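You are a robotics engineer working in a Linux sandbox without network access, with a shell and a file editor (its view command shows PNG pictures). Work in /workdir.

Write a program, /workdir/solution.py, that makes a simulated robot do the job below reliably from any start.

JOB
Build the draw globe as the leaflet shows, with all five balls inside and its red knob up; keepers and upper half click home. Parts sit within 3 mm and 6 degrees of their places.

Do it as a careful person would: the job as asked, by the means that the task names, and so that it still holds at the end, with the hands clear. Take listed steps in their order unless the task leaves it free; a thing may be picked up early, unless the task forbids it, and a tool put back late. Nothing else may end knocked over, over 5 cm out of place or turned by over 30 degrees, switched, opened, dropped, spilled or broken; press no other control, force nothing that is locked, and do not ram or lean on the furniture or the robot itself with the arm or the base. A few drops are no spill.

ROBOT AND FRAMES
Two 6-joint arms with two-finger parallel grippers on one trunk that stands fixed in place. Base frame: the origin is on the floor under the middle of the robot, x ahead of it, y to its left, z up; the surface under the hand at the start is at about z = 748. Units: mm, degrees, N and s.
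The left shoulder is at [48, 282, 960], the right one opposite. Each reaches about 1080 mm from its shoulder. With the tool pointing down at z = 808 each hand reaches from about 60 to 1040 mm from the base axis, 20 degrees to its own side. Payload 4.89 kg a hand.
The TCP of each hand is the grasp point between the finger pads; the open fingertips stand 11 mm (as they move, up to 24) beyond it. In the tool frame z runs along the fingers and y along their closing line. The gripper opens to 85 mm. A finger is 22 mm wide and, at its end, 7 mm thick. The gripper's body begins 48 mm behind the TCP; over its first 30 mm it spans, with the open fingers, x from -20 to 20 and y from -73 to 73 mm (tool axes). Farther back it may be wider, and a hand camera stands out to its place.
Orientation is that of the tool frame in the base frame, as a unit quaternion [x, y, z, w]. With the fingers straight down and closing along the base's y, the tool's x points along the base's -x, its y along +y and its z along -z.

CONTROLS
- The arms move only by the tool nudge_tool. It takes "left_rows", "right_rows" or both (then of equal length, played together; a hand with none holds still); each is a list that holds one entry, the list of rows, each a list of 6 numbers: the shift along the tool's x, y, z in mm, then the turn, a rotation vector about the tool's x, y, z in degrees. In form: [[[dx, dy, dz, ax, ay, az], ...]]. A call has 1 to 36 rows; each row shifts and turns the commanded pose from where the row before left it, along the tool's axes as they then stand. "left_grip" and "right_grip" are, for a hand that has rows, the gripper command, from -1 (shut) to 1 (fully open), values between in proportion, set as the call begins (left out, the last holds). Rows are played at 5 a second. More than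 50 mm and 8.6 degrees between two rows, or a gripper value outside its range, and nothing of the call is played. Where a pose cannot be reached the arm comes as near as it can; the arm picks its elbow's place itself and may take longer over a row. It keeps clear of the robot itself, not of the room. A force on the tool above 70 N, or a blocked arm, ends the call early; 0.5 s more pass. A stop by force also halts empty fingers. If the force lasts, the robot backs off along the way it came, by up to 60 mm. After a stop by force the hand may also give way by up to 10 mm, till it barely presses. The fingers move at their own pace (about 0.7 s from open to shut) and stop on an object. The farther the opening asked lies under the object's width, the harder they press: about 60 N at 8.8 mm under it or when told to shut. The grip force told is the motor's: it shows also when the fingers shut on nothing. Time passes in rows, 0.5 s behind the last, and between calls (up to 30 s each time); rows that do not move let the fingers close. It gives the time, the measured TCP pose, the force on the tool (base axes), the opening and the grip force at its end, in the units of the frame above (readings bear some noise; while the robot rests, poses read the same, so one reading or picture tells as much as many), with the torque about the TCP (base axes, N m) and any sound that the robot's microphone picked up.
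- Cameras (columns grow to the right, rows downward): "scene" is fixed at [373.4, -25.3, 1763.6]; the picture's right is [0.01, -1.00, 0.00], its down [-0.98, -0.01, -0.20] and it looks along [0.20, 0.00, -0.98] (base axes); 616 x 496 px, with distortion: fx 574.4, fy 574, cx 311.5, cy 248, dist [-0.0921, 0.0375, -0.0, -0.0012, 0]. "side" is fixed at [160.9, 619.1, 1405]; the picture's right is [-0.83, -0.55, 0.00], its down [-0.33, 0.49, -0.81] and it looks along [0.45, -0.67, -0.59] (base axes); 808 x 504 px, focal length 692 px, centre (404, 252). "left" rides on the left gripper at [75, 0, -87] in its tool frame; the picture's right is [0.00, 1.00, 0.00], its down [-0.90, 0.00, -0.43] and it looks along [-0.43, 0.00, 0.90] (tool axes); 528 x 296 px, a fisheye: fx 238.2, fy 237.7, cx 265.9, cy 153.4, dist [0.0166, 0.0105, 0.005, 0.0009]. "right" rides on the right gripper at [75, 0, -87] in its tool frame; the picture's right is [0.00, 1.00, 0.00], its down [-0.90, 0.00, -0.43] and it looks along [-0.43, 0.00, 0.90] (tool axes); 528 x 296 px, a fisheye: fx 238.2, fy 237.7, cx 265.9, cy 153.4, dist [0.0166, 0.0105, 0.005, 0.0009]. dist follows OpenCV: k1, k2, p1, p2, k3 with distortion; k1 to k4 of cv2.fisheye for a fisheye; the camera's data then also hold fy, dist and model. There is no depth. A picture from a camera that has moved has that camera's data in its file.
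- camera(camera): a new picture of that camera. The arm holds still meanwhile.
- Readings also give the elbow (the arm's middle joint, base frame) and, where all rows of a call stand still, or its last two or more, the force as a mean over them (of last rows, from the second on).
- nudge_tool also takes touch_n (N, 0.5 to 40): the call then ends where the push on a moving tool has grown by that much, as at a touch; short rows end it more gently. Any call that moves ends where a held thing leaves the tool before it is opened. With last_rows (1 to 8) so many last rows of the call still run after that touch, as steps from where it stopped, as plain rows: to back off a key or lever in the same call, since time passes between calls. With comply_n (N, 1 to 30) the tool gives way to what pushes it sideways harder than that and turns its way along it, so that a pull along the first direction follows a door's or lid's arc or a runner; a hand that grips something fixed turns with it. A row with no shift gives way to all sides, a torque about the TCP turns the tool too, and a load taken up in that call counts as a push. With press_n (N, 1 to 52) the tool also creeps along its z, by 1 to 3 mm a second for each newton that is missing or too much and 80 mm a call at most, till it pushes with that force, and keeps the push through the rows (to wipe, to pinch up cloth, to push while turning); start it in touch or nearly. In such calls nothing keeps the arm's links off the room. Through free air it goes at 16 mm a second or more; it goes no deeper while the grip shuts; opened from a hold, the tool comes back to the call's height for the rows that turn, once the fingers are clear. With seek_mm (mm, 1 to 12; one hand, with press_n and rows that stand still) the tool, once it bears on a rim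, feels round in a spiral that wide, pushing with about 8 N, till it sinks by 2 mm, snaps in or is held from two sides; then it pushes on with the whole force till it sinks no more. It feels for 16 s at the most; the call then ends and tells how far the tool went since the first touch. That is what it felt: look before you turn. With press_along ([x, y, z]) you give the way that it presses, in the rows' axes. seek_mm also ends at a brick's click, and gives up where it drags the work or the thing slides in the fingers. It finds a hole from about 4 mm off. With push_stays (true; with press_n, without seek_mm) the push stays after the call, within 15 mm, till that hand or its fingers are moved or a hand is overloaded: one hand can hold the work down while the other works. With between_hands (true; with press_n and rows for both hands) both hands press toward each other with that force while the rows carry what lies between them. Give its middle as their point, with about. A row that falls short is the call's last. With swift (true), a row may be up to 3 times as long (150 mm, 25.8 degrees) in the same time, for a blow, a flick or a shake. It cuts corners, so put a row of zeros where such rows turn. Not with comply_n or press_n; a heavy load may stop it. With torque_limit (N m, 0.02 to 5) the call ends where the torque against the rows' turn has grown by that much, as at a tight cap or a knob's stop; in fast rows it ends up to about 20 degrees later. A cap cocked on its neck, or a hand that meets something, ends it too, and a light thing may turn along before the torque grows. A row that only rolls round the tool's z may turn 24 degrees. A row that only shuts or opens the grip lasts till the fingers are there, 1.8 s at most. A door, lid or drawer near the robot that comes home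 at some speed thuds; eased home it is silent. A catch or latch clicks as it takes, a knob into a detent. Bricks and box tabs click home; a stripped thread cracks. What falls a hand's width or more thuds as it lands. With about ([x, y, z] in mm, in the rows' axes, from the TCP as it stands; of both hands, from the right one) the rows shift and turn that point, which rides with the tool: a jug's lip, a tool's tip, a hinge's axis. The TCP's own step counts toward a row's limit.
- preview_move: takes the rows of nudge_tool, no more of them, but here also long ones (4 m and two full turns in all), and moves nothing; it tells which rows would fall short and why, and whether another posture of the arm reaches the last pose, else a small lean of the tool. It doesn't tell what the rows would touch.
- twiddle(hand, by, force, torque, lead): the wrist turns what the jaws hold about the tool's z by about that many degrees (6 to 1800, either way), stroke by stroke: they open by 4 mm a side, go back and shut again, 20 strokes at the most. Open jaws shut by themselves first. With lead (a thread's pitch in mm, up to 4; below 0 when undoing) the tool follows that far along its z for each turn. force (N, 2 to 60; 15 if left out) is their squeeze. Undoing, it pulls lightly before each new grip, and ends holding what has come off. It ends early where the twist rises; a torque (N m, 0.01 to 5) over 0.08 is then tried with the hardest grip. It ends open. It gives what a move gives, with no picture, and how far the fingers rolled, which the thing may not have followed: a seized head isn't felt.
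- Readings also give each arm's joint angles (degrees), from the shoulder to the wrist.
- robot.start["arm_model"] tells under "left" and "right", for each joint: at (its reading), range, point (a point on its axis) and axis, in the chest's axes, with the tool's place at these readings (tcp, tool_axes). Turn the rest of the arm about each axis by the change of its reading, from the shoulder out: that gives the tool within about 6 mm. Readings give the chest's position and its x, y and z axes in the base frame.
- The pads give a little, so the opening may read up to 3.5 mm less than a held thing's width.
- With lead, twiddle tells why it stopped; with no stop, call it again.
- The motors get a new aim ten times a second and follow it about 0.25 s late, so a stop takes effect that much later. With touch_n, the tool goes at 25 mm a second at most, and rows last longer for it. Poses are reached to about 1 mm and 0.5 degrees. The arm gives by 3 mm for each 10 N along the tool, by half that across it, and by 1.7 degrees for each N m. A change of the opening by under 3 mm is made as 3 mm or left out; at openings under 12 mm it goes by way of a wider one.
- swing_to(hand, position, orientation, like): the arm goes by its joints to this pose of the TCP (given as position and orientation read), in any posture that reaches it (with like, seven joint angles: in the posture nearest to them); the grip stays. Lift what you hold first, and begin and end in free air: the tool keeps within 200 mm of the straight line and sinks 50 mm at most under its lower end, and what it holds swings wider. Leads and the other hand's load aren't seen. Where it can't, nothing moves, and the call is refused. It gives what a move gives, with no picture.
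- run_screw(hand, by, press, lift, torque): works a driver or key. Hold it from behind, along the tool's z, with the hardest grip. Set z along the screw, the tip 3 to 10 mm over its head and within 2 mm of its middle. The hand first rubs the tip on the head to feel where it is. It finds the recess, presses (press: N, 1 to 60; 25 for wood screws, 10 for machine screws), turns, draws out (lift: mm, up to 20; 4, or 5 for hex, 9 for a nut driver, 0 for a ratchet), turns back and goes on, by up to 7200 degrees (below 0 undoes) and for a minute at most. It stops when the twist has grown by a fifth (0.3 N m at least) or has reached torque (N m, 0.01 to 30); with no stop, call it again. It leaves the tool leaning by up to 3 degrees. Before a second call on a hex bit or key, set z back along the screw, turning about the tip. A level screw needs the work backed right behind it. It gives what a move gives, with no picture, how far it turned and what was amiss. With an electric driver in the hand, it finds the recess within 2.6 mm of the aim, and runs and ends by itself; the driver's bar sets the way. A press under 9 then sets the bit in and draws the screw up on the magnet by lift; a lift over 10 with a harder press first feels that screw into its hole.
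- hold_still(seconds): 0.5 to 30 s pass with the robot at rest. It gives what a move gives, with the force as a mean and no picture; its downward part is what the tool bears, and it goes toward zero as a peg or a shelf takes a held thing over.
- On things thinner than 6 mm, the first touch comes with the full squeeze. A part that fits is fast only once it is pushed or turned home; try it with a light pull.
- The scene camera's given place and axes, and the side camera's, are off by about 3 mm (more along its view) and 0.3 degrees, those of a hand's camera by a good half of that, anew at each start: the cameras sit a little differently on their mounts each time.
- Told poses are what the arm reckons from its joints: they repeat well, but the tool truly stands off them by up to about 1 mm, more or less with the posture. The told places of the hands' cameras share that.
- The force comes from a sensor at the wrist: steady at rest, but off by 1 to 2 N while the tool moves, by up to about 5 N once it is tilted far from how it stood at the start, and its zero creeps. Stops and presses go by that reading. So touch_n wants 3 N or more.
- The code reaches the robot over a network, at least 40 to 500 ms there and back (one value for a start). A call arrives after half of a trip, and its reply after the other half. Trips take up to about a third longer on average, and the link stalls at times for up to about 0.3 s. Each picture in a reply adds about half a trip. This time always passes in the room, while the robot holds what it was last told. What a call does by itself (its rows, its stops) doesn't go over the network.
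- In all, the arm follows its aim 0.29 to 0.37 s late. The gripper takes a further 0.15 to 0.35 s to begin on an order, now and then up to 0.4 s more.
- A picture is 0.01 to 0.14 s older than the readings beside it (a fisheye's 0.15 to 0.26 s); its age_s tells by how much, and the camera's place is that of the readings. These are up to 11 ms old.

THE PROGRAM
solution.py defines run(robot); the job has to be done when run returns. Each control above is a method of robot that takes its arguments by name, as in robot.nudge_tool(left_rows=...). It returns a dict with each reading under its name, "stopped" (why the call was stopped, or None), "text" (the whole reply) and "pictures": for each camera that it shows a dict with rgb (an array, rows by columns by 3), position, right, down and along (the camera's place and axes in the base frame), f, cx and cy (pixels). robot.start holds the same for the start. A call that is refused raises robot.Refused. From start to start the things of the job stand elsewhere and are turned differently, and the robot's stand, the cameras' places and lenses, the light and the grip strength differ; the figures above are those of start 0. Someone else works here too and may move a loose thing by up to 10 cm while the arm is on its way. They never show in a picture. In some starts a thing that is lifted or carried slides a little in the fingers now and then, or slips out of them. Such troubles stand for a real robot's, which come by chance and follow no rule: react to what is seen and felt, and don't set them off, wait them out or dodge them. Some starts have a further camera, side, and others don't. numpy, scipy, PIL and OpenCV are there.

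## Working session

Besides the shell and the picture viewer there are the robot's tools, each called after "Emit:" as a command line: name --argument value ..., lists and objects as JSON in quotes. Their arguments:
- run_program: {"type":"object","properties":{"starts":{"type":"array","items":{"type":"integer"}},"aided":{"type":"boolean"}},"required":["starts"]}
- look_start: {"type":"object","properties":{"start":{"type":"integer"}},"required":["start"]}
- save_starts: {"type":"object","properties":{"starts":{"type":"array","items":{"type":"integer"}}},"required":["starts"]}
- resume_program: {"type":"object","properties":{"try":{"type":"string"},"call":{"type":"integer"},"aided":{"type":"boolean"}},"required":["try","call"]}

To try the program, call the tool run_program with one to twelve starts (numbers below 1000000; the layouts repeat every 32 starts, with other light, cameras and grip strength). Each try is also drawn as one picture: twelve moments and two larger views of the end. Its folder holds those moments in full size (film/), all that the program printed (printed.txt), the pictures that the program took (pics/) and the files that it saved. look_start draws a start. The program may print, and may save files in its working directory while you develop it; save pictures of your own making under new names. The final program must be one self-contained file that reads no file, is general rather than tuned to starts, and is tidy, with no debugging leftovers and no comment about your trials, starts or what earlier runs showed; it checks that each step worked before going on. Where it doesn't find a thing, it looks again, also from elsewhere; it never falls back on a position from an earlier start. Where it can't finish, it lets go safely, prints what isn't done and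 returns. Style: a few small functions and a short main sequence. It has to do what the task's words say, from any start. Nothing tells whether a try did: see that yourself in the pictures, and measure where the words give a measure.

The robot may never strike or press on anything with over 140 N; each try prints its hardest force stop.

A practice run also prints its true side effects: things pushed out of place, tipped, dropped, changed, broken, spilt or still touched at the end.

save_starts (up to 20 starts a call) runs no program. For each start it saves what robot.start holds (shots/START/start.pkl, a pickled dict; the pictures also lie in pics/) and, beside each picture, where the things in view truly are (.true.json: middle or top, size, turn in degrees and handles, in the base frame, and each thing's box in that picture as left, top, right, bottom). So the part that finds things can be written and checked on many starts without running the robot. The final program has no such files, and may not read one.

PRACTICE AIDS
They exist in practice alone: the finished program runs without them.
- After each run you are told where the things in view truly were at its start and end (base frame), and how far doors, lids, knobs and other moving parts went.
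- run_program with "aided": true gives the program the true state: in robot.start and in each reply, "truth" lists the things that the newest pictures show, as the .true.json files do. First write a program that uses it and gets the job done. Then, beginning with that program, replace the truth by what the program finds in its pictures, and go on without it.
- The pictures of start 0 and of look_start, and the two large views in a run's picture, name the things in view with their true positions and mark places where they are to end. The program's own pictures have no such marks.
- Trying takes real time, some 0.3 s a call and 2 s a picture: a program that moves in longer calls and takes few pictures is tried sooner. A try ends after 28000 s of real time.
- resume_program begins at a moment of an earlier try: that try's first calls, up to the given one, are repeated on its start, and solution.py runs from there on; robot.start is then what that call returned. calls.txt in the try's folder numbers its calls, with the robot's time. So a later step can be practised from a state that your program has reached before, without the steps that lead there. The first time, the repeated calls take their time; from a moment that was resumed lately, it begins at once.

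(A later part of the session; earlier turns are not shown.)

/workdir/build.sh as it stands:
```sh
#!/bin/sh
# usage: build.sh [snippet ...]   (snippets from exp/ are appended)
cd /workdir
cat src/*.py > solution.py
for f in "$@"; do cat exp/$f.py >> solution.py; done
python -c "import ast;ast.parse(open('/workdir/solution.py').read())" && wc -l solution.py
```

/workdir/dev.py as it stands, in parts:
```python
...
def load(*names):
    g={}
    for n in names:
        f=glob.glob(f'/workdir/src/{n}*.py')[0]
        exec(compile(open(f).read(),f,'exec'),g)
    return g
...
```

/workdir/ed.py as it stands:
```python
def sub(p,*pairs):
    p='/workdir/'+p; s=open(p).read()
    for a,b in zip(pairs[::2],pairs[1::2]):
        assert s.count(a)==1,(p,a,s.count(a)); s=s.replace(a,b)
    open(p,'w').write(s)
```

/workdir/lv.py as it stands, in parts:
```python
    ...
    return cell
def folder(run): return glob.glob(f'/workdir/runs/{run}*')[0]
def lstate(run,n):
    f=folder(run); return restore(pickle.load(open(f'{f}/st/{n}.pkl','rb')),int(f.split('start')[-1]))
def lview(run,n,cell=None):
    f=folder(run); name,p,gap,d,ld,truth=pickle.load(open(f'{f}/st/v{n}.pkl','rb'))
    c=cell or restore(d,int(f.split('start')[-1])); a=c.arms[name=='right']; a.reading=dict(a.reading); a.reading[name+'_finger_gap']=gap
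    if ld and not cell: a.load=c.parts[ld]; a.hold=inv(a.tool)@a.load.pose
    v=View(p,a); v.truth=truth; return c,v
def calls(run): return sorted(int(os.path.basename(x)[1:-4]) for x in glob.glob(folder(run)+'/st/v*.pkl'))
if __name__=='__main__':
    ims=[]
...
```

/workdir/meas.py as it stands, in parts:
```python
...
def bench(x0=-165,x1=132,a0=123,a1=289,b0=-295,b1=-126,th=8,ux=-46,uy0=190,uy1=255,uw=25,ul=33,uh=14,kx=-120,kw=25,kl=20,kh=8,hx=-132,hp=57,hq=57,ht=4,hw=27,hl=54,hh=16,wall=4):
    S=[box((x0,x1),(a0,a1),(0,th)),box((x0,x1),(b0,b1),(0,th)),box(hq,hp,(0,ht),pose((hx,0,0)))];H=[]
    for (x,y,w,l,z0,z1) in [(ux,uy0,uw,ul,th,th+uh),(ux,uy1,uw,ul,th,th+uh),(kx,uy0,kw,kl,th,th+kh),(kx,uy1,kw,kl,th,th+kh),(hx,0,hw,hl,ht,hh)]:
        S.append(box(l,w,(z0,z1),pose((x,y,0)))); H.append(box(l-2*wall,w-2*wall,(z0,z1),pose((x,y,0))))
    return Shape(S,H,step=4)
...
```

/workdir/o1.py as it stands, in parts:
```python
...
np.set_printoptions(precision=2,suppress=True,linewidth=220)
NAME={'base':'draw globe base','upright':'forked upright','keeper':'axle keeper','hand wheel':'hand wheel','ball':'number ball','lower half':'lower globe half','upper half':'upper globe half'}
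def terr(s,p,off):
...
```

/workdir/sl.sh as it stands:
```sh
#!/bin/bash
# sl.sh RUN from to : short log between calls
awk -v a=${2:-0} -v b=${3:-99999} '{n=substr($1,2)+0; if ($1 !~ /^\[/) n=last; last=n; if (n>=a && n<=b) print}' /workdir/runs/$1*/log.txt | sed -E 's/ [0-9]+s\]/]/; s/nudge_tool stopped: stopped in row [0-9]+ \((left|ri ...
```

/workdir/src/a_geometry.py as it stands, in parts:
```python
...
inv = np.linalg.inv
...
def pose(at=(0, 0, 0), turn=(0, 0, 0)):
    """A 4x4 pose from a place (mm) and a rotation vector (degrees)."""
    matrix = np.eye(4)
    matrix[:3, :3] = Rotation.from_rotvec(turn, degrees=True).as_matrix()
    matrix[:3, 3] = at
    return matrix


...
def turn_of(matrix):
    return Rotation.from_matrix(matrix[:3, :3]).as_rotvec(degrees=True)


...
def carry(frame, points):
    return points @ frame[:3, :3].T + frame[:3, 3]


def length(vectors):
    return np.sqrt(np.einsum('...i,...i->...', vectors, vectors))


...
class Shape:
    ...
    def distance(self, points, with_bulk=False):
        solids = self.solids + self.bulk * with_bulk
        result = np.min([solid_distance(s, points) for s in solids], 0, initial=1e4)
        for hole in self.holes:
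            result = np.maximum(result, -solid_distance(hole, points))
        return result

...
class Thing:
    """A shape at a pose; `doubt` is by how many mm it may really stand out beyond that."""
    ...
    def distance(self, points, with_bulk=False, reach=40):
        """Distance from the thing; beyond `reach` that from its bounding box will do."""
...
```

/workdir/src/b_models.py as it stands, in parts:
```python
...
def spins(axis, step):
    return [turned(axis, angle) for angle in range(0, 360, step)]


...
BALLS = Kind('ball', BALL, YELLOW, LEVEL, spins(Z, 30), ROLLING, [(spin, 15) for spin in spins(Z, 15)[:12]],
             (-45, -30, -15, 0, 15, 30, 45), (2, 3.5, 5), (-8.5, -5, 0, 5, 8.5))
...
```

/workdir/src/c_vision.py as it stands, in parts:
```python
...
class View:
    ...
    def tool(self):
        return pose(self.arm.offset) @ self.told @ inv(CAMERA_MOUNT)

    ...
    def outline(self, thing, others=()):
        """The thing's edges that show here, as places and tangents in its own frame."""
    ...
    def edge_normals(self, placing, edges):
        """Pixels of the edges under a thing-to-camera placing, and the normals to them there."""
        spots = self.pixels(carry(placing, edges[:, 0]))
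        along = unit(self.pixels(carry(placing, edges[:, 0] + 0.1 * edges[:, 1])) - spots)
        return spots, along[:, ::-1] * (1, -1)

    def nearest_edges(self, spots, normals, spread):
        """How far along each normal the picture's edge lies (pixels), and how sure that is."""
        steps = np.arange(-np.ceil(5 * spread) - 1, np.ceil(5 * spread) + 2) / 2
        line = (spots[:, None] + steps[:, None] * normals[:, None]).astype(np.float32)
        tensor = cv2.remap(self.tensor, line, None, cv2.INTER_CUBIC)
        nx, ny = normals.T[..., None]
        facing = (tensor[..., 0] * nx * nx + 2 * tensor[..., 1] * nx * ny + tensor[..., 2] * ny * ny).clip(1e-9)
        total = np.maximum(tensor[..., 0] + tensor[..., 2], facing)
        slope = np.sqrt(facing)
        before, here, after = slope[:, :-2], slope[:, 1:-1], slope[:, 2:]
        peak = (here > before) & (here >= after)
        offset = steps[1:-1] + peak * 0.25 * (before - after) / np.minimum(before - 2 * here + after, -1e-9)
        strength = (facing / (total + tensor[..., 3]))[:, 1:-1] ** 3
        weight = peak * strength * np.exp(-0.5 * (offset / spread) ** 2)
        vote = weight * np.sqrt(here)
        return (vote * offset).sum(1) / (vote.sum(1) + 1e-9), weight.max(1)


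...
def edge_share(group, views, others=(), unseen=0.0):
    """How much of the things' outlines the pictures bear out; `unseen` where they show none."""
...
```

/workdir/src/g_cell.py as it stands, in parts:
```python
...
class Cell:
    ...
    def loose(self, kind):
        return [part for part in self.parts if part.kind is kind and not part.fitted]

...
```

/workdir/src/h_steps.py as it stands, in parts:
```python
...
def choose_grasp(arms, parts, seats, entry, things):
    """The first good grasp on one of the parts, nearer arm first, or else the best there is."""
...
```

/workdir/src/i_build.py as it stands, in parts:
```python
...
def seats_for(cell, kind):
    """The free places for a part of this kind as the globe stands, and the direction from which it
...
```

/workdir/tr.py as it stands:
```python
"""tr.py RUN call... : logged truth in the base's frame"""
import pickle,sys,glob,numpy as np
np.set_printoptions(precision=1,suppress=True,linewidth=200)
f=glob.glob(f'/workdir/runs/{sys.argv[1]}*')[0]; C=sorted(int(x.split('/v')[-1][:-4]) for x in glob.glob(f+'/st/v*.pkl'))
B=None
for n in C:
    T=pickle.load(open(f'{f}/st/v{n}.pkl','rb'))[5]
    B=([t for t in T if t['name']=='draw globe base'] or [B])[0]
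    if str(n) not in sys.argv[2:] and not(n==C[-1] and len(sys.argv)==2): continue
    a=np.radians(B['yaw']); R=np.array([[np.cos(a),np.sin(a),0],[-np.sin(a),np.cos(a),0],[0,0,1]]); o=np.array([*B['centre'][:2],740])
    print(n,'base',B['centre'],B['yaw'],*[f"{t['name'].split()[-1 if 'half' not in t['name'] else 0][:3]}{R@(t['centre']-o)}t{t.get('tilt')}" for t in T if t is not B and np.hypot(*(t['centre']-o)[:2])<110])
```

View /workdir/v/a.png

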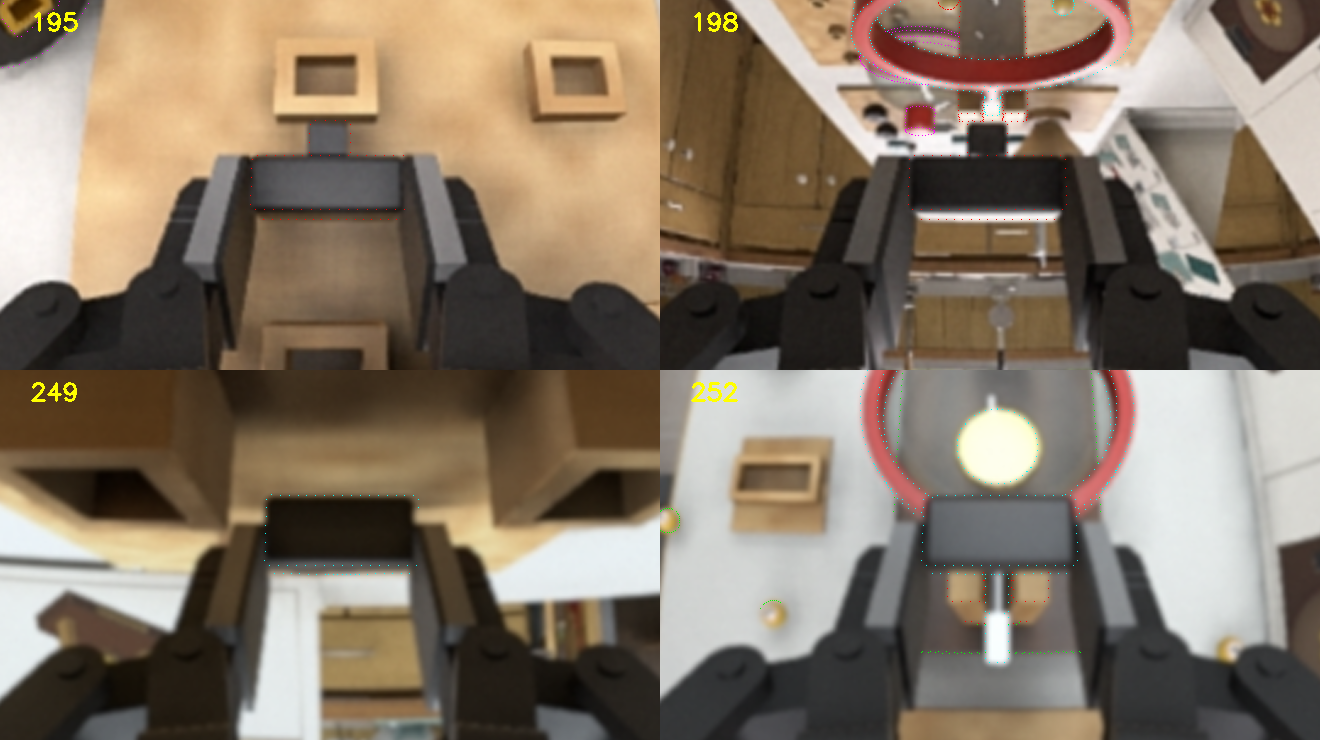

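```bash
cd /workdir; cat o2.py | head -40; cat > p1.py <<'E'
from lv import *
NAME = {'upright': 'forked upright', 'keeper': 'axle keeper', 'hand wheel': 'hand wheel', 'ball': 'number ball', 'lower half': 'lower globe half', 'upper half': 'upper globe half'}
np.set_printoptions(precision=1,suppress=True,linewidth=200)
def pairs(run):
    f=folder(run); prev=None
    for n in calls(run):
        name,p,gap,d,ld,truth=pickle.load(open(f'{f}/st/v{n}.pkl','rb'))
        if ld and prev and not prev[1]: yield prev[0],n
        prev=n,ld
if __name__=='__main__':
  for run in sorted(glob.glob('/workdir/runs/01[89]*')):
    run=os.path.basename(run)+'/'
    for a,b in pairs(run):
        c,v=lview(run,b); part=v.arm.load; c0,v0=lview(run,a)
        def tr(v,at):
            T=[t for t in v.truth if t['name']==NAME[part.kind.name]]
            if not T: return None
            return np.array(min(T,key=lambda t:length(t['centre']-at))['centre'])
        p0=c0.parts[c.parts.index(part)]
        t0,t1=tr(v0,p0.middle),tr(v,part.middle)
        if t0 is None or t1 is None: print(run,a,b,'none'); continue
        d=carry(inv(v.tool),t1)-carry(inv(v0.tool),t0)
        if length(d)>1.6: print(run,a,b,part.kind.name,'slide',d,'down0',-v0.tool[2,:3],'down1',-v.tool[2,:3])
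E
python p1.py
```

```text
from o1 import *
def draw(v,things,k=1.5,cols=((0,255,0),(255,0,255),(255,255,0),(0,0,255))):
    im=cv2.resize(v.rgb[:,:,::-1].clip(0,255).astype(np.uint8),None,fx=k,fy=k,interpolation=cv2.INTER_CUBIC)
    for i,t in enumerate(things):
        e=v.outline(t,things)
        for p in v.project(carry(t.pose,e[:,0])): im[min(int((p[1]+.5)*k),len(im)-1),int((p[0]+.5)*k)]=cols[i%len(cols)]
    return im
def crops(views,part,r=45,k=3):
    out=[]
    for v in views:
        im=draw(v,[part],k); c=((v.project(part.middle[None])[0]+.5)*k).astype(int); R=r*k
        im=np.pad(im,((R,R),(R,R),(0,0))); out.append(im[c[1]:c[1]+2*R,c[0]:c[0]+2*R] if 0<=c[1]<len(im)-2*R and 0<=c[0]<im.shape[1]-2*R else np.zeros((2*R,2*R,3),np.uint8))
    return np.hstack(out+[np.zeros_like(out[0])]*(5-len(out)))
if __name__=='__main__':
    rows=[]
    for s,i in (1,6),(8,12):
        cell,V=cached(s); p=cell.parts[i]; print(p.kind.name,(inv(cell.bench.pose)@p.pose)[:3,3])
        rows.append(crops(nearest_views(V,p.middle),p))
    cv2.imwrite('v/a.png',np.vstack(rows))
```

```bash
cd /workdir; python - <<'E'
from ed import sub
sub('lv.py',"def folder(run): return glob.glob(f'/workdir/runs/{run}*')[0]","def folder(run): return sorted(glob.glob(f'/workdir/runs/{run}*'))[0]")
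sub('p1.py',"os.path.basename(run)+'/'","os.path.basename(run)")
E
sed -i 's#/workdir/runs/$1\*/log.txt#$(ls -d /workdir/runs/$1* | head -1)/log.txt#' sl.sh; sed -i "s#f=glob.glob(f'/workdir/runs/{sys.argv\[1\]}\*')\[0\]#f=sorted(glob.glob(f'/workdir/runs/{sys.argv[1]}*'))[0]#" tr.py; python p1.py
```

```text
018_start0 54 57 upright slide [ 4.   2.3 -0.3] down0 [0. 0. 1.] down1 [0. 0. 1.]
018_start0 81 84 upright slide [ 0.3 -3.6  0.3] down0 [0. 0. 1.] down1 [ 0. -0.  1.]
018_start0 107 110 lower half slide [2.2 3.5 0.2] down0 [0. 0. 1.] down1 [0. 0. 1.]
018_start0 131 134 keeper slide [-3.  1. -1.] down0 [-0.7 -0.   0.7] down1 [ 0.7 -0.   0.7]
018_start0 157 160 keeper slide [-0.9  4.   1.5] down0 [-0.9  0.   0.5] down1 [ 0.5 -0.   0.9]
018_start0 184 187 hand wheel slide [-2.3  4.8 -0.2] down0 [-0.  0.  1.] down1 [-0. -0.  1.]
018_start0 218 221 ball slide [ 2.9  2.4 -0.1] down0 [-0. -0.  1.] down1 [0. 0. 1.]
018_start0 258 261 ball slide [ 1.1  6.  -0.1] down0 [-0. -0.  1.] down1 [-0.  0.  1.]
018_start17 80 83 upright slide [ 0.8 -1.   1.1] down0 [-0.8  0.   0.6] down1 [ 0.5 -0.   0.9]
018_start17 105 108 lower half slide [-1.   1.   0.9] down0 [ 0. -0.  1.] down1 [0. 0. 1.]
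018_start21 53 56 upright slide [ 1.8 -1.9  0.8] down0 [-0.  0.  1.] down1 [-0. -0.  1.]
018_start21 79 82 upright slide [ 1.7  1.  -0. ] down0 [ 0. -0.  1.] down1 [ 0. -0.  1.]
018_start21 129 132 keeper slide [-0.2  3.1  1.2] down0 [0.7 0.  0.7] down1 [-0.7 -0.   0.7]
018_start21 188 191 keeper slide [-1.1 -2.1 -0.9] down0 [-0.9 -0.   0.5] down1 [ 0.5 -0.   0.9]
018_start21 215 218 hand wheel slide [-0.7 -3.5  1.2] down0 [ 0.7 -0.   0.7] down1 [-0.7 -0.   0.7]
018_start21 239 242 ball slide [1.1 1.5 0.8] down0 [ 0. -0.  1.] down1 [-0.  0.  1.]
018_start21 320 323 ball slide [ 1.4  1.5 -0.7] down0 [-0. -0.  1.] down1 [-0. -0.  1.]
018_start7 80 83 upright slide [-7.3 -0.2 22. ] down0 [-0. -0.  1.] down1 [ 0. -0.  1.]
018_start9 175 178 keeper slide [-2.1 -0.7  0.2] down0 [-0.7  0.   0.7] down1 [0.7 0.  0.7]
019_start0 54 57 upright slide [4.4 2.  1. ] down0 [0. 0. 1.] down1 [ 0. -0.  1.]
019_start0 80 83 upright slide [ 0.9 -4.1  0.5] down0 [-0.  0.  1.] down1 [0. 0. 1.]
019_start0 106 109 lower half slide [2.9 3.2 0.6] down0 [0. 0. 1.] down1 [0. 0. 1.]
019_start0 130 133 keeper slide [-3.4  1.8 -0.7] down0 [-0.7 -0.   0.7] down1 [ 0.7 -0.   0.7]
019_start0 156 159 keeper slide [-0.9  4.3  1.9] down0 [-0.9  0.   0.5] down1 [0.5 0.  0.9]
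019_start0 183 187 hand wheel slide [-2.1  4.5 -0.2] down0 [0.  0.1 1. ] down1 [0.  0.1 1. ]
019_start0 210 213 ball slide [-4.3  0.9  1.7] down0 [ 0.3 -0.   1. ] down1 [ 0.3 -0.   1. ]
019_start0 230 233 ball slide [ 0.2 -1.5 -1.9] down0 [-0. -0.  1.] down1 [-0.  0.  1.]
019_start0 250 253 ball slide [-2.5 -3.9 -1.9] down0 [ 0. -0.  1.] down1 [-0. -0.  1.]
019_start0 270 273 ball slide [-1.1  1.4 -0.2] down0 [0. 0. 1.] down1 [ 0. -0.  1.]
019_start0 290 293 ball slide [ 0.4 -3.4 -0.2] down0 [-0.  0.  1.] down1 [0. 0. 1.]
019_start0 310 313 upper half slide [-1.8 -2.1  0.9] down0 [-0.  0.  1.] down1 [ 0. -0.  1.]
019_start1 79 83 upright slide [-1.6 -5.2 -0.3] down0 [ 0.2 -0.1  1. ] down1 [-0.7  0.   0.7]
019_start1 158 161 keeper slide [ 1.  -2.4 -2.9] down0 [0.7 0.  0.7] down1 [-0.7  0.   0.7]
019_start1 212 215 keeper slide [1.6 3.6 1.6] down0 [-0.9 -0.   0.5] down1 [0.5 0.  0.9]
019_start1 318 321 ball slide [ 0.3  2.2 -0.3] down0 [0.3 0.  1. ] down1 [0.3 0.  1. ]
019_start1 338 341 ball slide [-0.3  3.2  0. ] down0 [-0. -0.  1.] down1 [-0. -0.  1.]
019_start1 359 362 ball slide [-1.5 -0.9 -0.3] down0 [ 0. -0.  1.] down1 [0. 0. 1.]
019_start14 79 82 upright slide [-1.9  1.4  0. ] down0 [-0. -0.  1.] down1 [0. 0. 1.]
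019_start14 129 132 keeper slide [-1.1  3.1 -0.3] down0 [-0.7 -0.   0.7] down1 [0.7 0.  0.7]
019_start14 177 180 keeper slide [ 0.7 -3.1  0.3] down0 [-0.7  0.   0.7] down1 [ 0.7 -0.   0.7]
019_start14 209 212 hand wheel slide [ 0.9  2.9 -0.8] down0 [-0.   0.1  1. ] down1 [-0.   0.1  1. ]
019_start14 250 253 ball slide [-0.6  1.7  0.5] down0 [0. 0. 1.] down1 [0. 0. 1.]
019_start14 290 293 ball slide [-2.6  0.4 -1. ] down0 [-0.3 -0.   1. ] down1 [-0.3  0.   1. ]
019_start14 310 313 ball slide [-1.  -1.8 -0.7] down0 [ 0. -0.  1.] down1 [ 0. -0.  1.]
019_start7 195 198 keeper slide [0.3 1.6 0.1] down0 [-0.7  0.   0.7] down1 [0.7 0.  0.7]
019_start9 79 82 upright slide [0.8 0.  2.5] down0 [0. 0. 1.] down1 [ 0. -0.  1.]
019_start9 238 242 hand wheel slide [ 1.  -1.1 -5.1] down0 [0.  0.1 1. ] down1 [0. 0. 1.]
```

```bash
cd /workdir; W=200 ./sl.sh 019_start9 222 262; python tr.py 019_start9 234 238 242 246; echo; W=200 ./sl.sh 019_start24 300 480 | grep -v "like " | head -70
```

```text
[225] like check_globe base 1.07 err[0.5 -1.1 0.0] tilt 0/0 yaw -90/-90.0
[225] globe low[-0.5 0.0] upr[0.2 0.0] upr[0.6 0.4] kee[0.1 0.0] kee[0.4 0.4] base moved [0.2 0.1 0.2]
[225] == hand wheel (real 673s cpu 106s)
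[231] like relocate hand wheel 1.16 err[0.6 -1.2 0.6] tilt 61/0 yaw -103/-103.0
[231] pick right cost 0.4 tilt 3/0 w 43 at [-155.8 -82.5 21.6] up [-0.0 1.0 -0.1]
[234] there True hand wheel edge 0.58 err[0.5 -1.1 0.6] tilt 94/0 yaw -103/-103.0
[239] held gap 42.8
[242] there True hand wheel edge 0.32 err[0.4 -2.8 -3.8] tilt 90/3 yaw 90/90.0
[242] hold change [-2.6 -0.2 -0.8 -0.0 -2.1 -0.0]
[242] sighted 0.38 [0.4 0.3 -0.5] err[0.4 -2.8 -3.8] tilt 90/3 yaw 90/90.0
[244] short -4.0 F [-0.4 -2.7 -1.1]
[246] pushed False
[252] like check_globe base 0.51 err[0.6 -15.9 0.0] tilt 0/0 yaw -89/-90.0
[252] like check_globe base 0.51 err[0.6 -15.9 0.0] tilt 0/0 yaw -89/-90.0
[256] like check_globe base 0.86 err[0.5 -1.4 0.0] tilt 0/0 yaw -90/-90.0
[256] globe low[-5.1 0.4] upr[0.9 0.0] upr[-1.7 0.6] han[-0.6 4.3] kee[1.4 0.0] kee[-4.7 0.9] base moved [-15.7 -0.0 -0.2]
[256] like fit_one hand wheel 0.71 err[7.5 27.2 88.0] tilt 90/36 yaw 90/91.0
[256] == lead lower half [-0.0 -5.1 -0.0]
[260] sighted 0.57 [0.3 -0.0 0.3] 
234 base [590.0, 30.0, 752.0] -90.0 upr[73. -0. 65.]t0 upr[-73.   0.  65.]t0 low[-1.  0. 85.]t0 kee[-73.   0. 127.]t0 kee[ 73.  -0. 127.]t0
238 base [590.0, 30.0, 752.0] -90.0 upr[73. -0. 65.]t0 upr[-73.   0.  65.]t0 low[-1.  0. 85.]t0 kee[-73.   0. 127.]t0 kee[ 73.  -0. 127.]t0
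242 base [590.0, 30.0, 752.0] -90.0 upr[73. -0. 65.]t0 upr[-73.   0.  65.]t0 low[-1.  0. 85.]t0 kee[-73.   0. 127.]t0 kee[ 73.  -0. 127.]t0
246 base [590.0, 46.0, 752.0] -90.0 upr[74. -0. 65.]t2 upr[-75.   1.  65.]t2 low[-5.  1. 86.]t0 whe[104.   1. 113.]t4 kee[-78.   1. 127.]t2 kee[ 76.  -0. 127.]t2

[300] there True ball edge 0.44 err[0.2 0.2 0.5] tilt 0/0 yaw 0/-108.0
[305] held gap 14.8
[307] there True ball edge 0.47 err[0.0 -0.5 -0.3] tilt 0/1 yaw -30/-138.0
[307] hold change [0.0 0.0 0.0 0.0 -0.0 -0.0]
[307] sighted 0.58 [0.3 -0.2 -0.4] err[0.0 -0.5 -0.3] tilt 0/1 yaw -30/-138.0
[309] short -2.5 F [-0.2 0.0 -0.2]
[311] == ball (real 896s cpu 166s)
[321] touch
[322] press 5 moved [0.5 -0.3 -0.2] clicked False
[327] == ball (real 948s cpu 182s)
[340] pick right cost 16.5 tilt 30/30 w 15 at [-122.1 -0.7 11.5] up [0.0 0.0 1.0]
[343] there True ball edge 0.62 err[0.0 0.3 0.5] tilt 0/140 yaw 0/-168.0
[345] touch
[345] !! TROUBLE the fingers met something in ['fetch', 'g', 'pick_up', 'close_on']
[347] == ball (real 1014s cpu 204s)
[353] pick right cost 17.2 tilt 0/0 w 15 at [-122.4 -0.6 11.5] up [0.0 0.0 1.0]
[356] there True ball edge 0.57 err[-0.0 0.4 0.5] tilt 0/140 yaw 0/-168.0
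[358] touch
[358] !! TROUBLE the fingers met something in ['fetch', 'g', 'pick_up', 'close_on']
[360] == ball (real 1068s cpu 226s)
[366] pick right cost 18.3 tilt 0/0 w 15 at [-122.3 -0.9 11.5] up [0.0 0.0 1.0]
[369] there True ball edge 0.60 err[0.1 0.0 0.5] tilt 0/140 yaw 0/-168.0
[371] touch
[371] !! TROUBLE the fingers met something in ['fetch', 'g', 'pick_up', 'close_on']
[373] == ball (real 1122s cpu 249s)
[379] pick right cost 16.3 tilt 0/0 w 15 at [-122.5 -0.6 11.5] up [0.0 0.0 1.0]
[382] there True ball edge 0.57 err[-0.1 0.3 0.5] tilt 0/140 yaw 0/-168.0
[384] touch
[384] !! TROUBLE the fingers met something in ['fetch', 'g', 'pick_up', 'close_on']
[386] == ball (real 1174s cpu 271s)
[392] pick right cost 17.2 tilt 0/0 w 15 at [-122.5 -0.5 11.5] up [0.0 0.0 1.0]
[395] there True ball edge 0.58 err[0.0 0.4 0.5] tilt 0/140 yaw 0/-168.0
[397] touch
[397] !! TROUBLE the fingers met something in ['fetch', 'g', 'pick_up', 'close_on']
[399] == ball (real 1222s cpu 291s)
[405] pick right cost 18.2 tilt 0/0 w 15 at [-122.3 -0.6 11.5] up [0.0 0.0 1.0]
[408] there True ball edge 0.59 err[0.0 0.5 0.5] tilt 0/140 yaw 0/-168.0
[410] touch
[410] !! TROUBLE the fingers met something in ['fetch', 'g', 'pick_up', 'close_on']
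[412] == ball (real 1278s cpu 316s)
[418] pick right cost 16.1 tilt 0/0 w 15 at [-122.5 -0.7 11.5] up [0.0 0.0 1.0]
[421] there True ball edge 0.57 err[-0.0 0.3 0.5] tilt 0/140 yaw 0/-168.0
[423] touch
[423] !! TROUBLE the fingers met something in ['fetch', 'g', 'pick_up', 'close_on']
[425] == ball (real 1329s cpu 338s)
[431] pick right cost 16.4 tilt 30/30 w 15 at [-122.6 -0.6 11.5] up [0.0 0.0 1.0]
[434] there True ball edge 0.61 err[-0.1 0.3 0.5] tilt 0/140 yaw 0/-168.0
[436] touch
[436] !! TROUBLE the fingers met something in ['fetch', 'g', 'pick_up', 'close_on']
[439] END real 1388s cpu 362s rss 494
```

```bash
cd /workdir; cat > p2.py <<'E'
from p1 import *
for run,a,b in [('019_start7',195,198),('019_start7',249,252),('019_start9',238,242)]:
    c,v=lview(run,b); part=v.arm.load; c0,v0=lview(run,a); p0=c0.parts[c.parts.index(part)]
    h0,h1=inv(v0.tool)@p0.pose,inv(v.tool)@part.pose
    print(h0[:3,3],h1[:3,3],turn_of(h1@inv(h0)), edge_share([p0],[v0]),edge_share([part],[v]), edge_share([Thing(p0.shape,v0.tool@h1)],[v0]))
E
python p2.py
```

```text
[-2.3  0.5 26.4] [-2.3 -0.  26.4] [0. 0. 0.] 0.40782524440396467 0.43656614255782394 0.4189164850562545
[ 3.7  0.6 25.6] [ 3.7  0.  25.6] [-0.1  0.  -0.1] 0.4931541364659547 0.25797702480662627 0.4645725050710935
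[-0.  -0.3 12.2] [-0.  -0.  12.2] [-2.8 -0.  -0.2] 0.3510026965001234 0.11035975924215596 0.37002567697640515
```

```bash
cd /workdir; python lv.py 019_start7 249:270,180,40 252:270,180,40; cp v/a.png v/b.png;  python lv.py 019_start9 238:264,170,70 242:264,170,70; python -c "
import cv2,numpy as np
cv2.imwrite('v/a.png',np.vstack([cv2.imread('v/b.png'),cv2.imread('v/a.png')]))"
```

```text
(no output)
```

View /workdir/v/a.png

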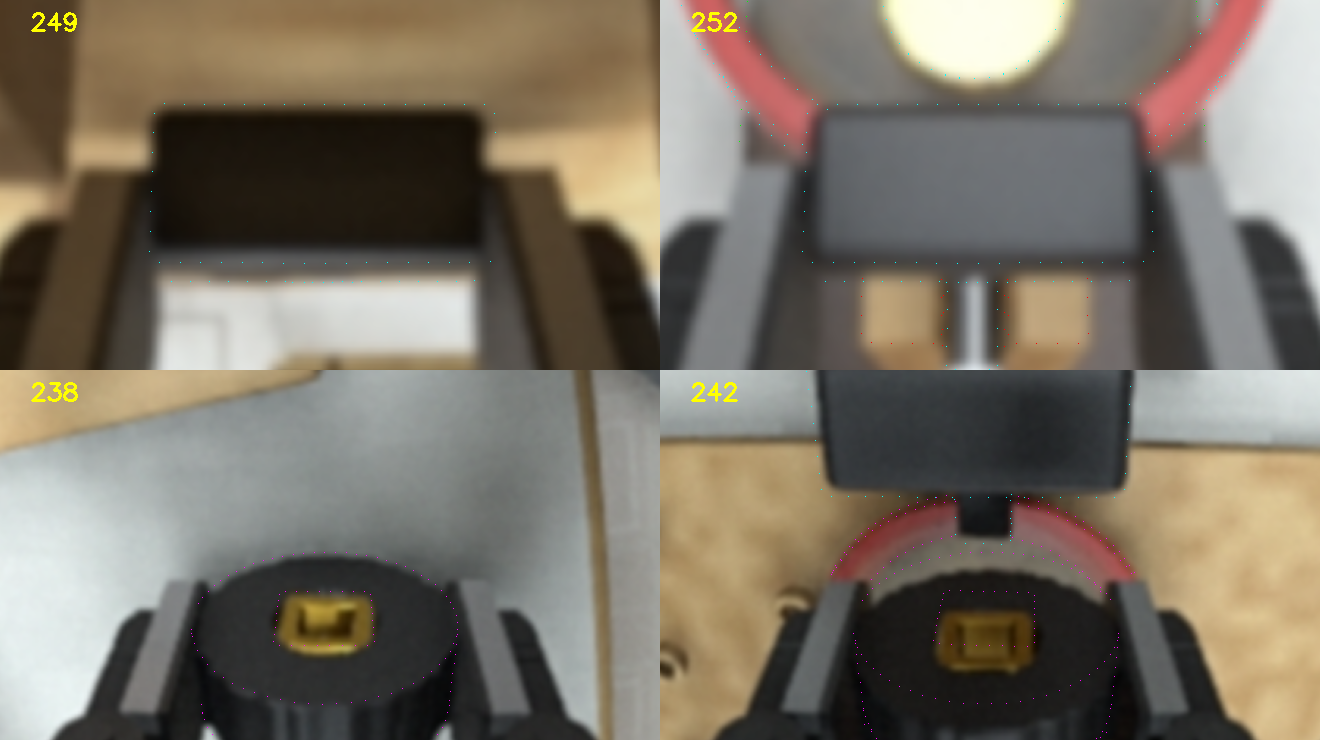

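```bash
cd /workdir; cat > p2.py <<'E'
from p1 import *
def slid(thing,before,after):
    spots,normals=before.edge_normals(inv(before.camera)@thing.pose,before.outline(thing))
    offsets,weights=before.nearest_edges(spots,normals,1.5)
    keep=(weights>0.3)&(np.abs(normals[:,1])>0.6)
    spots,normals=(spots+offsets[:,None]*normals)[keep],normals[keep]
    if not keep.any(): return 0,0,0,0
    sh=np.arange(-40,41)
    s=np.array([after.nearest_edges(spots+(0,d),normals,0.8)[1].mean() for d in sh])
    far=np.abs(sh)>=2
    return keep.sum(),s[np.abs(sh)<=0].max(),s[far].max(),sh[np.argmax(s)]
out=[]
for run in sorted(glob.glob('/workdir/runs/01[89]*')):
    run=os.path.basename(run)
    for a,b in pairs(run):
        c,v=lview(run,b); part=v.arm.load; c0,v0=lview(run,a)
        r=slid(Thing(part.shape,v0.tool@inv(v.tool)@part.pose),v0,v)
        out.append((part.kind.name,run[2:].replace('start',''),a,b,*r))
for k in sorted({o[0] for o in out}):
    print(k,' | '.join(f'{o[1]}:{o[3]} n{o[4]} {o[5]:.2f}/{o[6]:.2f} {o[7]}' for o in sorted([o for o in out if o[0]==k],key=lambda o:o[5]-o[6])))
E
python p2.py
```

```text
ball 9_0:253 n10 0.20/0.55 37 | 9_0:213 n11 0.29/0.53 17 | 9_1:321 n10 0.23/0.39 1 | 9_14:293 n16 0.37/0.50 2 | 9_0:233 n20 0.36/0.41 1 | 9_9:385 n20 0.40/0.42 -2 | 9_14:333 n11 0.34/0.36 1 | 9_7:433 n11 0.47/0.42 0 | 9_7:513 n15 0.53/0.47 0 | 9_9:344 n13 0.47/0.42 1 | 9_7:453 n16 0.42/0.35 0 | 9_24:246 n14 0.57/0.45 -1 | 8_0:241 n10 0.52/0.40 1 | 9_1:382 n14 0.49/0.37 0 | 8_5:325 n14 0.55/0.41 0 | 9_14:253 n18 0.48/0.33 0 | 8_0:221 n7 0.64/0.49 0 | 9_9:324 n14 0.64/0.47 0 | 9_7:493 n17 0.52/0.34 0 | 9_0:293 n14 0.55/0.35 0 | 9_24:266 n16 0.54/0.35 0 | 9_24:287 n15 0.57/0.36 1 | 9_1:362 n14 0.58/0.37 0 | 9_24:307 n15 0.63/0.39 1 | 8_17:288 n11 0.62/0.38 0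 | 9_14:273 n11 0.70/0.45 1 | 9_7:473 n16 0.64/0.38 0 | 9_1:288 n14 0.67/0.41 0 | 9_1:341 n14 0.65/0.37 0 | 9_0:273 n19 0.51/0.23 0 | 8_17:309 n18 0.72/0.43 0 | 9_9:365 n19 0.70/0.40 0 | 9_14:313 n17 0.60/0.29 0 | 9_9:304 n15 0.74/0.42 0 | 8_5:284 n18 0.66/0.31 1 | 8_5:305 n15 0.74/0.38 0 | 8_5:263 n20 0.77/0.38 0 | 8_21:323 n11 0.68/0.28 0 | 8_5:243 n19 0.66/0.26 0 | 8_21:302 n14 0.81/0.40 0 | 8_21:242 n14 0.78/0.36 0 | 8_17:227 n18 0.77/0.34 0 | 8_0:261 n20 0.73/0.29 0 | 8_21:282 n19 0.83/0.38 0 | 8_21:262 n18 0.81/0.36 0 | 8_17:247 n21 0.79/0.33 0 | 8_17:267 n18 0.81/0.31 0
hand wheel 9_9:242 n66 0.07/0.35 4 | 8_17:202 n90 0.57/0.59 2 | 9_7:407 n96 0.42/0.43 1 | 9_0:187 n78 0.60/0.28 0 | 9_1:248 n77 0.59/0.25 0 | 9_14:212 n81 0.57/0.23 0 | 8_21:218 n87 0.65/0.29 0 | 8_9:260 n74 0.61/0.24 0 | 8_0:187 n79 0.71/0.24 0 | 9_24:220 n75 0.76/0.27 0 | 8_5:218 n88 0.79/0.19 0
keeper 9_14:180 n53 0.31/0.66 23 | 8_5:185 n51 0.57/0.75 22 | 8_5:131 n51 0.53/0.67 26 | 8_9:178 n53 0.40/0.52 1 | 9_9:215 n39 0.51/0.59 -28 | 9_7:198 n54 0.52/0.58 1 | 9_1:161 n48 0.37/0.43 2 | 9_24:131 n52 0.54/0.59 23 | 9_9:152 n53 0.66/0.70 25 | 9_7:252 n55 0.32/0.33 -1 | 8_21:191 n51 0.47/0.45 0 | 9_14:132 n52 0.67/0.62 0 | 9_24:187 n52 0.62/0.55 0 | 8_21:132 n51 0.54/0.39 -1 | 8_9:228 n52 0.65/0.47 0 | 8_17:132 n48 0.62/0.42 0 | 8_0:134 n45 0.61/0.38 0 | 9_1:215 n51 0.70/0.44 0 | 9_0:133 n48 0.72/0.38 0 | 8_0:160 n51 0.78/0.41 0 | 8_17:176 n52 0.80/0.40 0 | 9_0:159 n50 0.79/0.38 0
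lower half 9_0:109 n202 0.66/1044.15 35 | 8_5:107 n128 0.57/0.40 -1 | 8_0:110 n176 0.65/0.28 0 | 8_17:108 n194 0.66/0.26 0 | 9_24:107 n205 0.71/0.29 0 | 9_14:107 n222 0.70/0.26 0 | 9_7:109 n209 0.75/0.26 0 | 8_9:107 n205 0.73/0.22 0 | 9_9:107 n193 0.79/0.26 0 | 9_1:116 n194 0.76/0.23 0 | 8_21:108 n211 0.72/0.18 0
upper half 9_0:313 n122 0.48/0.33 0 | 9_14:353 n134 0.48/0.31 0 | 8_17:329 n137 0.56/0.30 0 | 9_9:406 n132 0.57/0.30 0 | 8_21:344 n134 0.63/0.31 0 | 9_7:533 n134 0.63/0.27 0 | 9_1:403 n132 0.68/0.31 0 | 8_5:345 n135 0.69/0.29 0
upright 9_0:57 n24 0.23/0.52 -2 | 8_7:83 n23 0.13/0.38 39 | 9_9:82 n27 0.30/0.41 -11 | 8_5:56 n25 0.58/0.62 -6 | 9_24:57 n24 0.56/0.48 0 | 8_7:57 n27 0.59/0.48 0 | 9_24:82 n30 0.53/0.40 0 | 8_21:56 n29 0.63/0.50 0 | 9_7:57 n22 0.63/0.48 0 | 9_1:57 n23 0.71/0.53 0 | 9_9:57 n23 0.65/0.42 0 | 8_9:57 n23 0.78/0.55 0 | 8_9:82 n24 0.82/0.56 0 | 8_5:82 n22 0.86/0.56 0 | 9_14:82 n20 0.67/0.37 0 | 8_17:83 n30 0.76/0.42 0 | 8_21:82 n14 0.89/0.55 0 | 9_1:83 n28 0.59/0.21 0 | 9_7:83 n15 0.79/0.40 0 | 8_0:84 n21 0.75/0.33 0 | 8_17:56 n25 0.82/0.38 0 | 9_14:56 n30 0.68/0.24 0 | 8_0:57 n20 0.91/0.44 0 | 9_0:83 n19 0.79/0.29 0
```

```bash
cd /workdir; python - <<'E'
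import pickle,glob
for n in 252,268,270,539:
    try: T=pickle.load(open(f'runs/019_start7/st/v{n}.pkl','rb'))[5]
    except Exception as e: print(n,e); continue
    for t in T:
        if 'keeper' in t['name']: print(n,{k:v for k,v in t.items() if k!='box'})
E
grep -h "like fit_one" runs/019*/log.txt | awk '{print $5,$6,$7}' | sort | tr '\n' ';'; grep -h -B3 -A1 "heard: snap" runs/019*/log.txt | grep -E "press|short" | awk '{$1="";$2="";print}' | grep True | awk '{print $1,$2}' | sort | uniq -c
```

```text
252 {'name': 'axle keeper', 'centre': [690.0, 53.0, 867.0], 'size': [16.0, 34.0, 21.0], 'yaw': 87.0, 'tilt': 0, 'foot_top_z': [856.0, 877.0]}
252 {'name': 'axle keeper', 'centre': [690.0, -92.0, 926.0], 'size': [16.0, 34.0, 21.0], 'yaw': -90.0, 'tilt': 0, 'foot_top_z': [915.0, 936.0]}
268 {'name': 'axle keeper', 'centre': [691.0, 53.0, 867.0], 'size': [16.0, 34.0, 21.0], 'yaw': 87.0, 'tilt': 0, 'foot_top_z': [856.0, 877.0]}
268 {'name': 'axle keeper', 'centre': [691.0, -94.0, 867.0], 'size': [16.0, 34.0, 21.0], 'yaw': -90.0, 'tilt': 0, 'foot_top_z': [856.0, 877.0]}
270 {'name': 'axle keeper', 'centre': [691.0, 53.0, 867.0], 'size': [16.0, 34.0, 21.0], 'yaw': 87.0, 'tilt': 0, 'foot_top_z': [856.0, 877.0]}
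270 {'name': 'axle keeper', 'centre': [691.0, -94.0, 867.0], 'size': [16.0, 34.0, 21.0], 'yaw': -90.0, 'tilt': 0, 'foot_top_z': [856.0, 877.0]}
539 [Errno 2] No such file or directory: 'runs/019_start7/st/v539.pkl'
hand wheel 0.71;hand wheel 1.08;hand wheel 1.26;hand wheel 1.30;hand wheel 1.30;hand wheel 1.33;keeper 0.79 err[;lower half 1.17;lower half 1.28;lower half 1.30;lower half 1.30;lower half 1.31;lower half 1.34;upright 0.91 err[-0.8;upright 0.92 err[-1.1;upright 0.96 err[-0.2;upright 0.97 err[-1.4;upright 1.00 err[-2.2;upright 1.02 err[-1.9;upright 1.05 err[-1.7;upright 1.06 err[;upright 1.07 err[-0.9;upright 1.09 err[;upright 1.09 err[-2.2;upright 1.09 err[-2.5;      1 press 15
      4 press 25
      4 press 30
      4 press 40
      3 press 42
```

```bash
cd /workdir; W=200 ./sl.sh 019_start24 311 341; cat > p3.py <<'E'
from lv import *
np.set_printoptions(precision=1,suppress=True,linewidth=200)
cell=lstate('019_start24',311); part=cell.loose(BALLS)[0]; B=cell.bench.pose
print((inv(B)@part.pose)[:3,3])
things = cell.things(part)
ring = np.array([(cell.bench.pose @ spin)[:3, 0] for spin in spins(Z, 15)])
ways = np.vstack([way * ring for way in (3, 6, 9, 12)])
ways = ways[distance(things, part.middle + ways + Z, True) > 7.5]
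reaches = np.arange(7, 35)[:, None]
rays = part.middle + ways[:, None, None] + reaches[..., None] * ring
closeness = 1 / (reaches + 3 * distance(things, rays, True).clip(0))
sc=(closeness.max(1) ** 3).sum(1)
for w,s in zip(ways,sc): print(w@B[:3,:3],s)
for x in -116,-119,-122,-124,-126,-128,-130:
    part.pose=B@pose((x,-.5,11.5))
    g=choose_grasp(cell.arms,[part],*seats_for(cell,BALLS),cell.things())
    print(x,g.cost,g.grip is not None and ((inv(B)@part.pose@g.grip)[:3,1:].T))
E
python p3.py
```

```text
[311] == ball (real 896s cpu 166s)
[318] like relocate ball 1.24 err[-0.6 0.0 0.5] tilt 0/150 yaw -16/-168.0
[321] touch
[322] press 5 moved [0.5 -0.3 -0.2] clicked False
[327] == ball (real 948s cpu 182s)
[333] like relocate ball 1.23 err[-0.3 0.5 0.5] tilt 0/140 yaw 0/-168.0
[340] like relocate ball 1.21 err[0.1 0.1 0.5] tilt 0/140 yaw 0/-168.0
[340] pick right cost 16.5 tilt 30/30 w 15 at [-122.1 -0.7 11.5] up [0.0 0.0 1.0]
[-119.5   -1.2   11.5]
[ 3.  0. -0.] 0.01716098007236024
[ 2.9  0.8 -0. ] 0.0161893829488433
[ 2.6  1.5 -0. ] 0.015452114595133055
[ 2.1  2.1 -0. ] 0.015285448733558443
[ 1.5  2.6 -0. ] 0.016862318377071382
[-1.5  2.6  0. ] 0.015515938954452212
[-2.1  2.1  0. ] 0.013203117559026433
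[-2.6  1.5  0. ] 0.012944783550437503
[-2.9  0.8  0. ] 0.013213171404828293
[-3.  0.  0.] 0.013881110717724153
[-5.8  1.6  0. ] 0.012742224680830975
[-6.  0.  0.] 0.013554706821600447
[-8.7  2.3  0. ] 0.013034770359224526
[-9.  0.  0.] 0.013450769525526249
[-12.   0.   0.] 0.013450769525526336
-116 22 False
-119 22 False
-122 21.45929663314503 [[  -1.     0.     0. ]
 [   0.     0.    -1. ]
 [-122.    -5.5   32.5]]
-124 22 False
-126 18.959292250257356 [[  -1.     0.     0. ]
 [   0.     0.    -1. ]
 [-126.    -5.5   32.5]]
-128 6.60818687449479 [[  -1.     0.     0. ]
 [  -0.    -0.7   -0.7]
 [-128.     9.4   33.4]]
-130 6.379971994887012 [[  -1.     0.     0. ]
 [  -0.    -0.7   -0.7]
 [-130.     9.4   33.4]]
```

```bash
cd /workdir; python - <<'E'
from ed import sub
sub('src/c_vision.py',"strength = (facing / (total + tensor[..., 3]))[:, 1:-1] ** 3","strength = (facing / (total + np.abs(tensor[..., 3])))[:, 1:-1] ** 3")
E
./build.sh; cat > p2.py <<'E'
from p1 import *
def slid(thing,before,after):
    spots,normals=before.edge_normals(inv(before.camera)@thing.pose,before.outline(thing))
    offsets,weights=before.nearest_edges(spots,normals,1.5)
    spots=spots+offsets[:,None]*normals; weights=weights*normals[:,1]**2
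    sh=np.arange(-8,9)
    s=np.array([after.nearest_edges(spots+(0,d),normals,0.8)[1]@weights/weights.sum() for d in sh])
    return weights.sum(),s[np.abs(sh)<=1].max(),s[np.abs(sh)>=3].max(),sh[np.argmax(s)]
out=[]
for run in sorted(glob.glob('/workdir/runs/01[89]*')):
    run=os.path.basename(run)
    for a,b in pairs(run):
        c,v=lview(run,b); part=v.arm.load; c0,v0=lview(run,a)
        if part.kind is BALLS: continue
        r=slid(Thing(part.shape,v0.tool@inv(v.tool)@part.pose),v0,v)
        out.append((part.kind.name,run[2:].replace('start',''),a,b,*r))
for k in sorted({o[0] for o in out}):
    print(k,' | '.join(f'{o[1]}:{o[3]} n{o[4]:.0f} {o[5]:.2f}/{o[6]:.2f} {o[7]}' for o in sorted([o for o in out if o[0]==k],key=lambda o:o[5]-o[6])[:7]))
E
python p2.py
```

```text
1624 solution.py
hand wheel 9_9:242 n44 0.08/0.36 4 | 9_7:407 n63 0.47/0.32 1 | 8_17:202 n61 0.57/0.27 2 | 8_21:218 n64 0.64/0.31 0 | 9_0:187 n50 0.56/0.18 0 | 9_14:212 n55 0.55/0.13 0 | 9_1:248 n53 0.56/0.13 0
keeper 9_9:215 n28 0.53/0.57 -3 | 9_1:161 n40 0.45/0.45 2 | 9_7:252 n42 0.50/0.37 -1 | 8_21:191 n47 0.44/0.27 0 | 8_21:132 n40 0.56/0.39 -1 | 8_5:131 n41 0.62/0.44 1 | 8_9:178 n44 0.57/0.38 1
lower half 8_5:107 n76 0.59/0.24 0 | 8_0:110 n101 0.65/0.16 0 | 9_0:109 n109 0.67/0.17 0 | 9_24:107 n113 0.72/0.18 0 | 8_17:108 n114 0.67/0.12 0 | 9_7:109 n112 0.75/0.19 0 | 8_9:107 n118 0.74/0.16 0
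upper half 9_0:313 n71 0.47/0.26 0 | 9_14:353 n75 0.52/0.25 0 | 8_17:329 n81 0.57/0.26 0 | 9_9:406 n75 0.56/0.24 0 | 8_21:344 n82 0.65/0.32 0 | 8_5:345 n76 0.69/0.28 0 | 9_1:403 n76 0.68/0.27 0
upright 8_7:83 n19 0.17/0.26 4 | 8_5:56 n18 0.60/0.62 -6 | 9_9:82 n20 0.44/0.32 -1 | 8_21:56 n20 0.67/0.52 0 | 9_0:57 n16 0.43/0.29 -2 | 8_7:57 n20 0.63/0.48 0 | 8_9:82 n20 0.79/0.58 0
```

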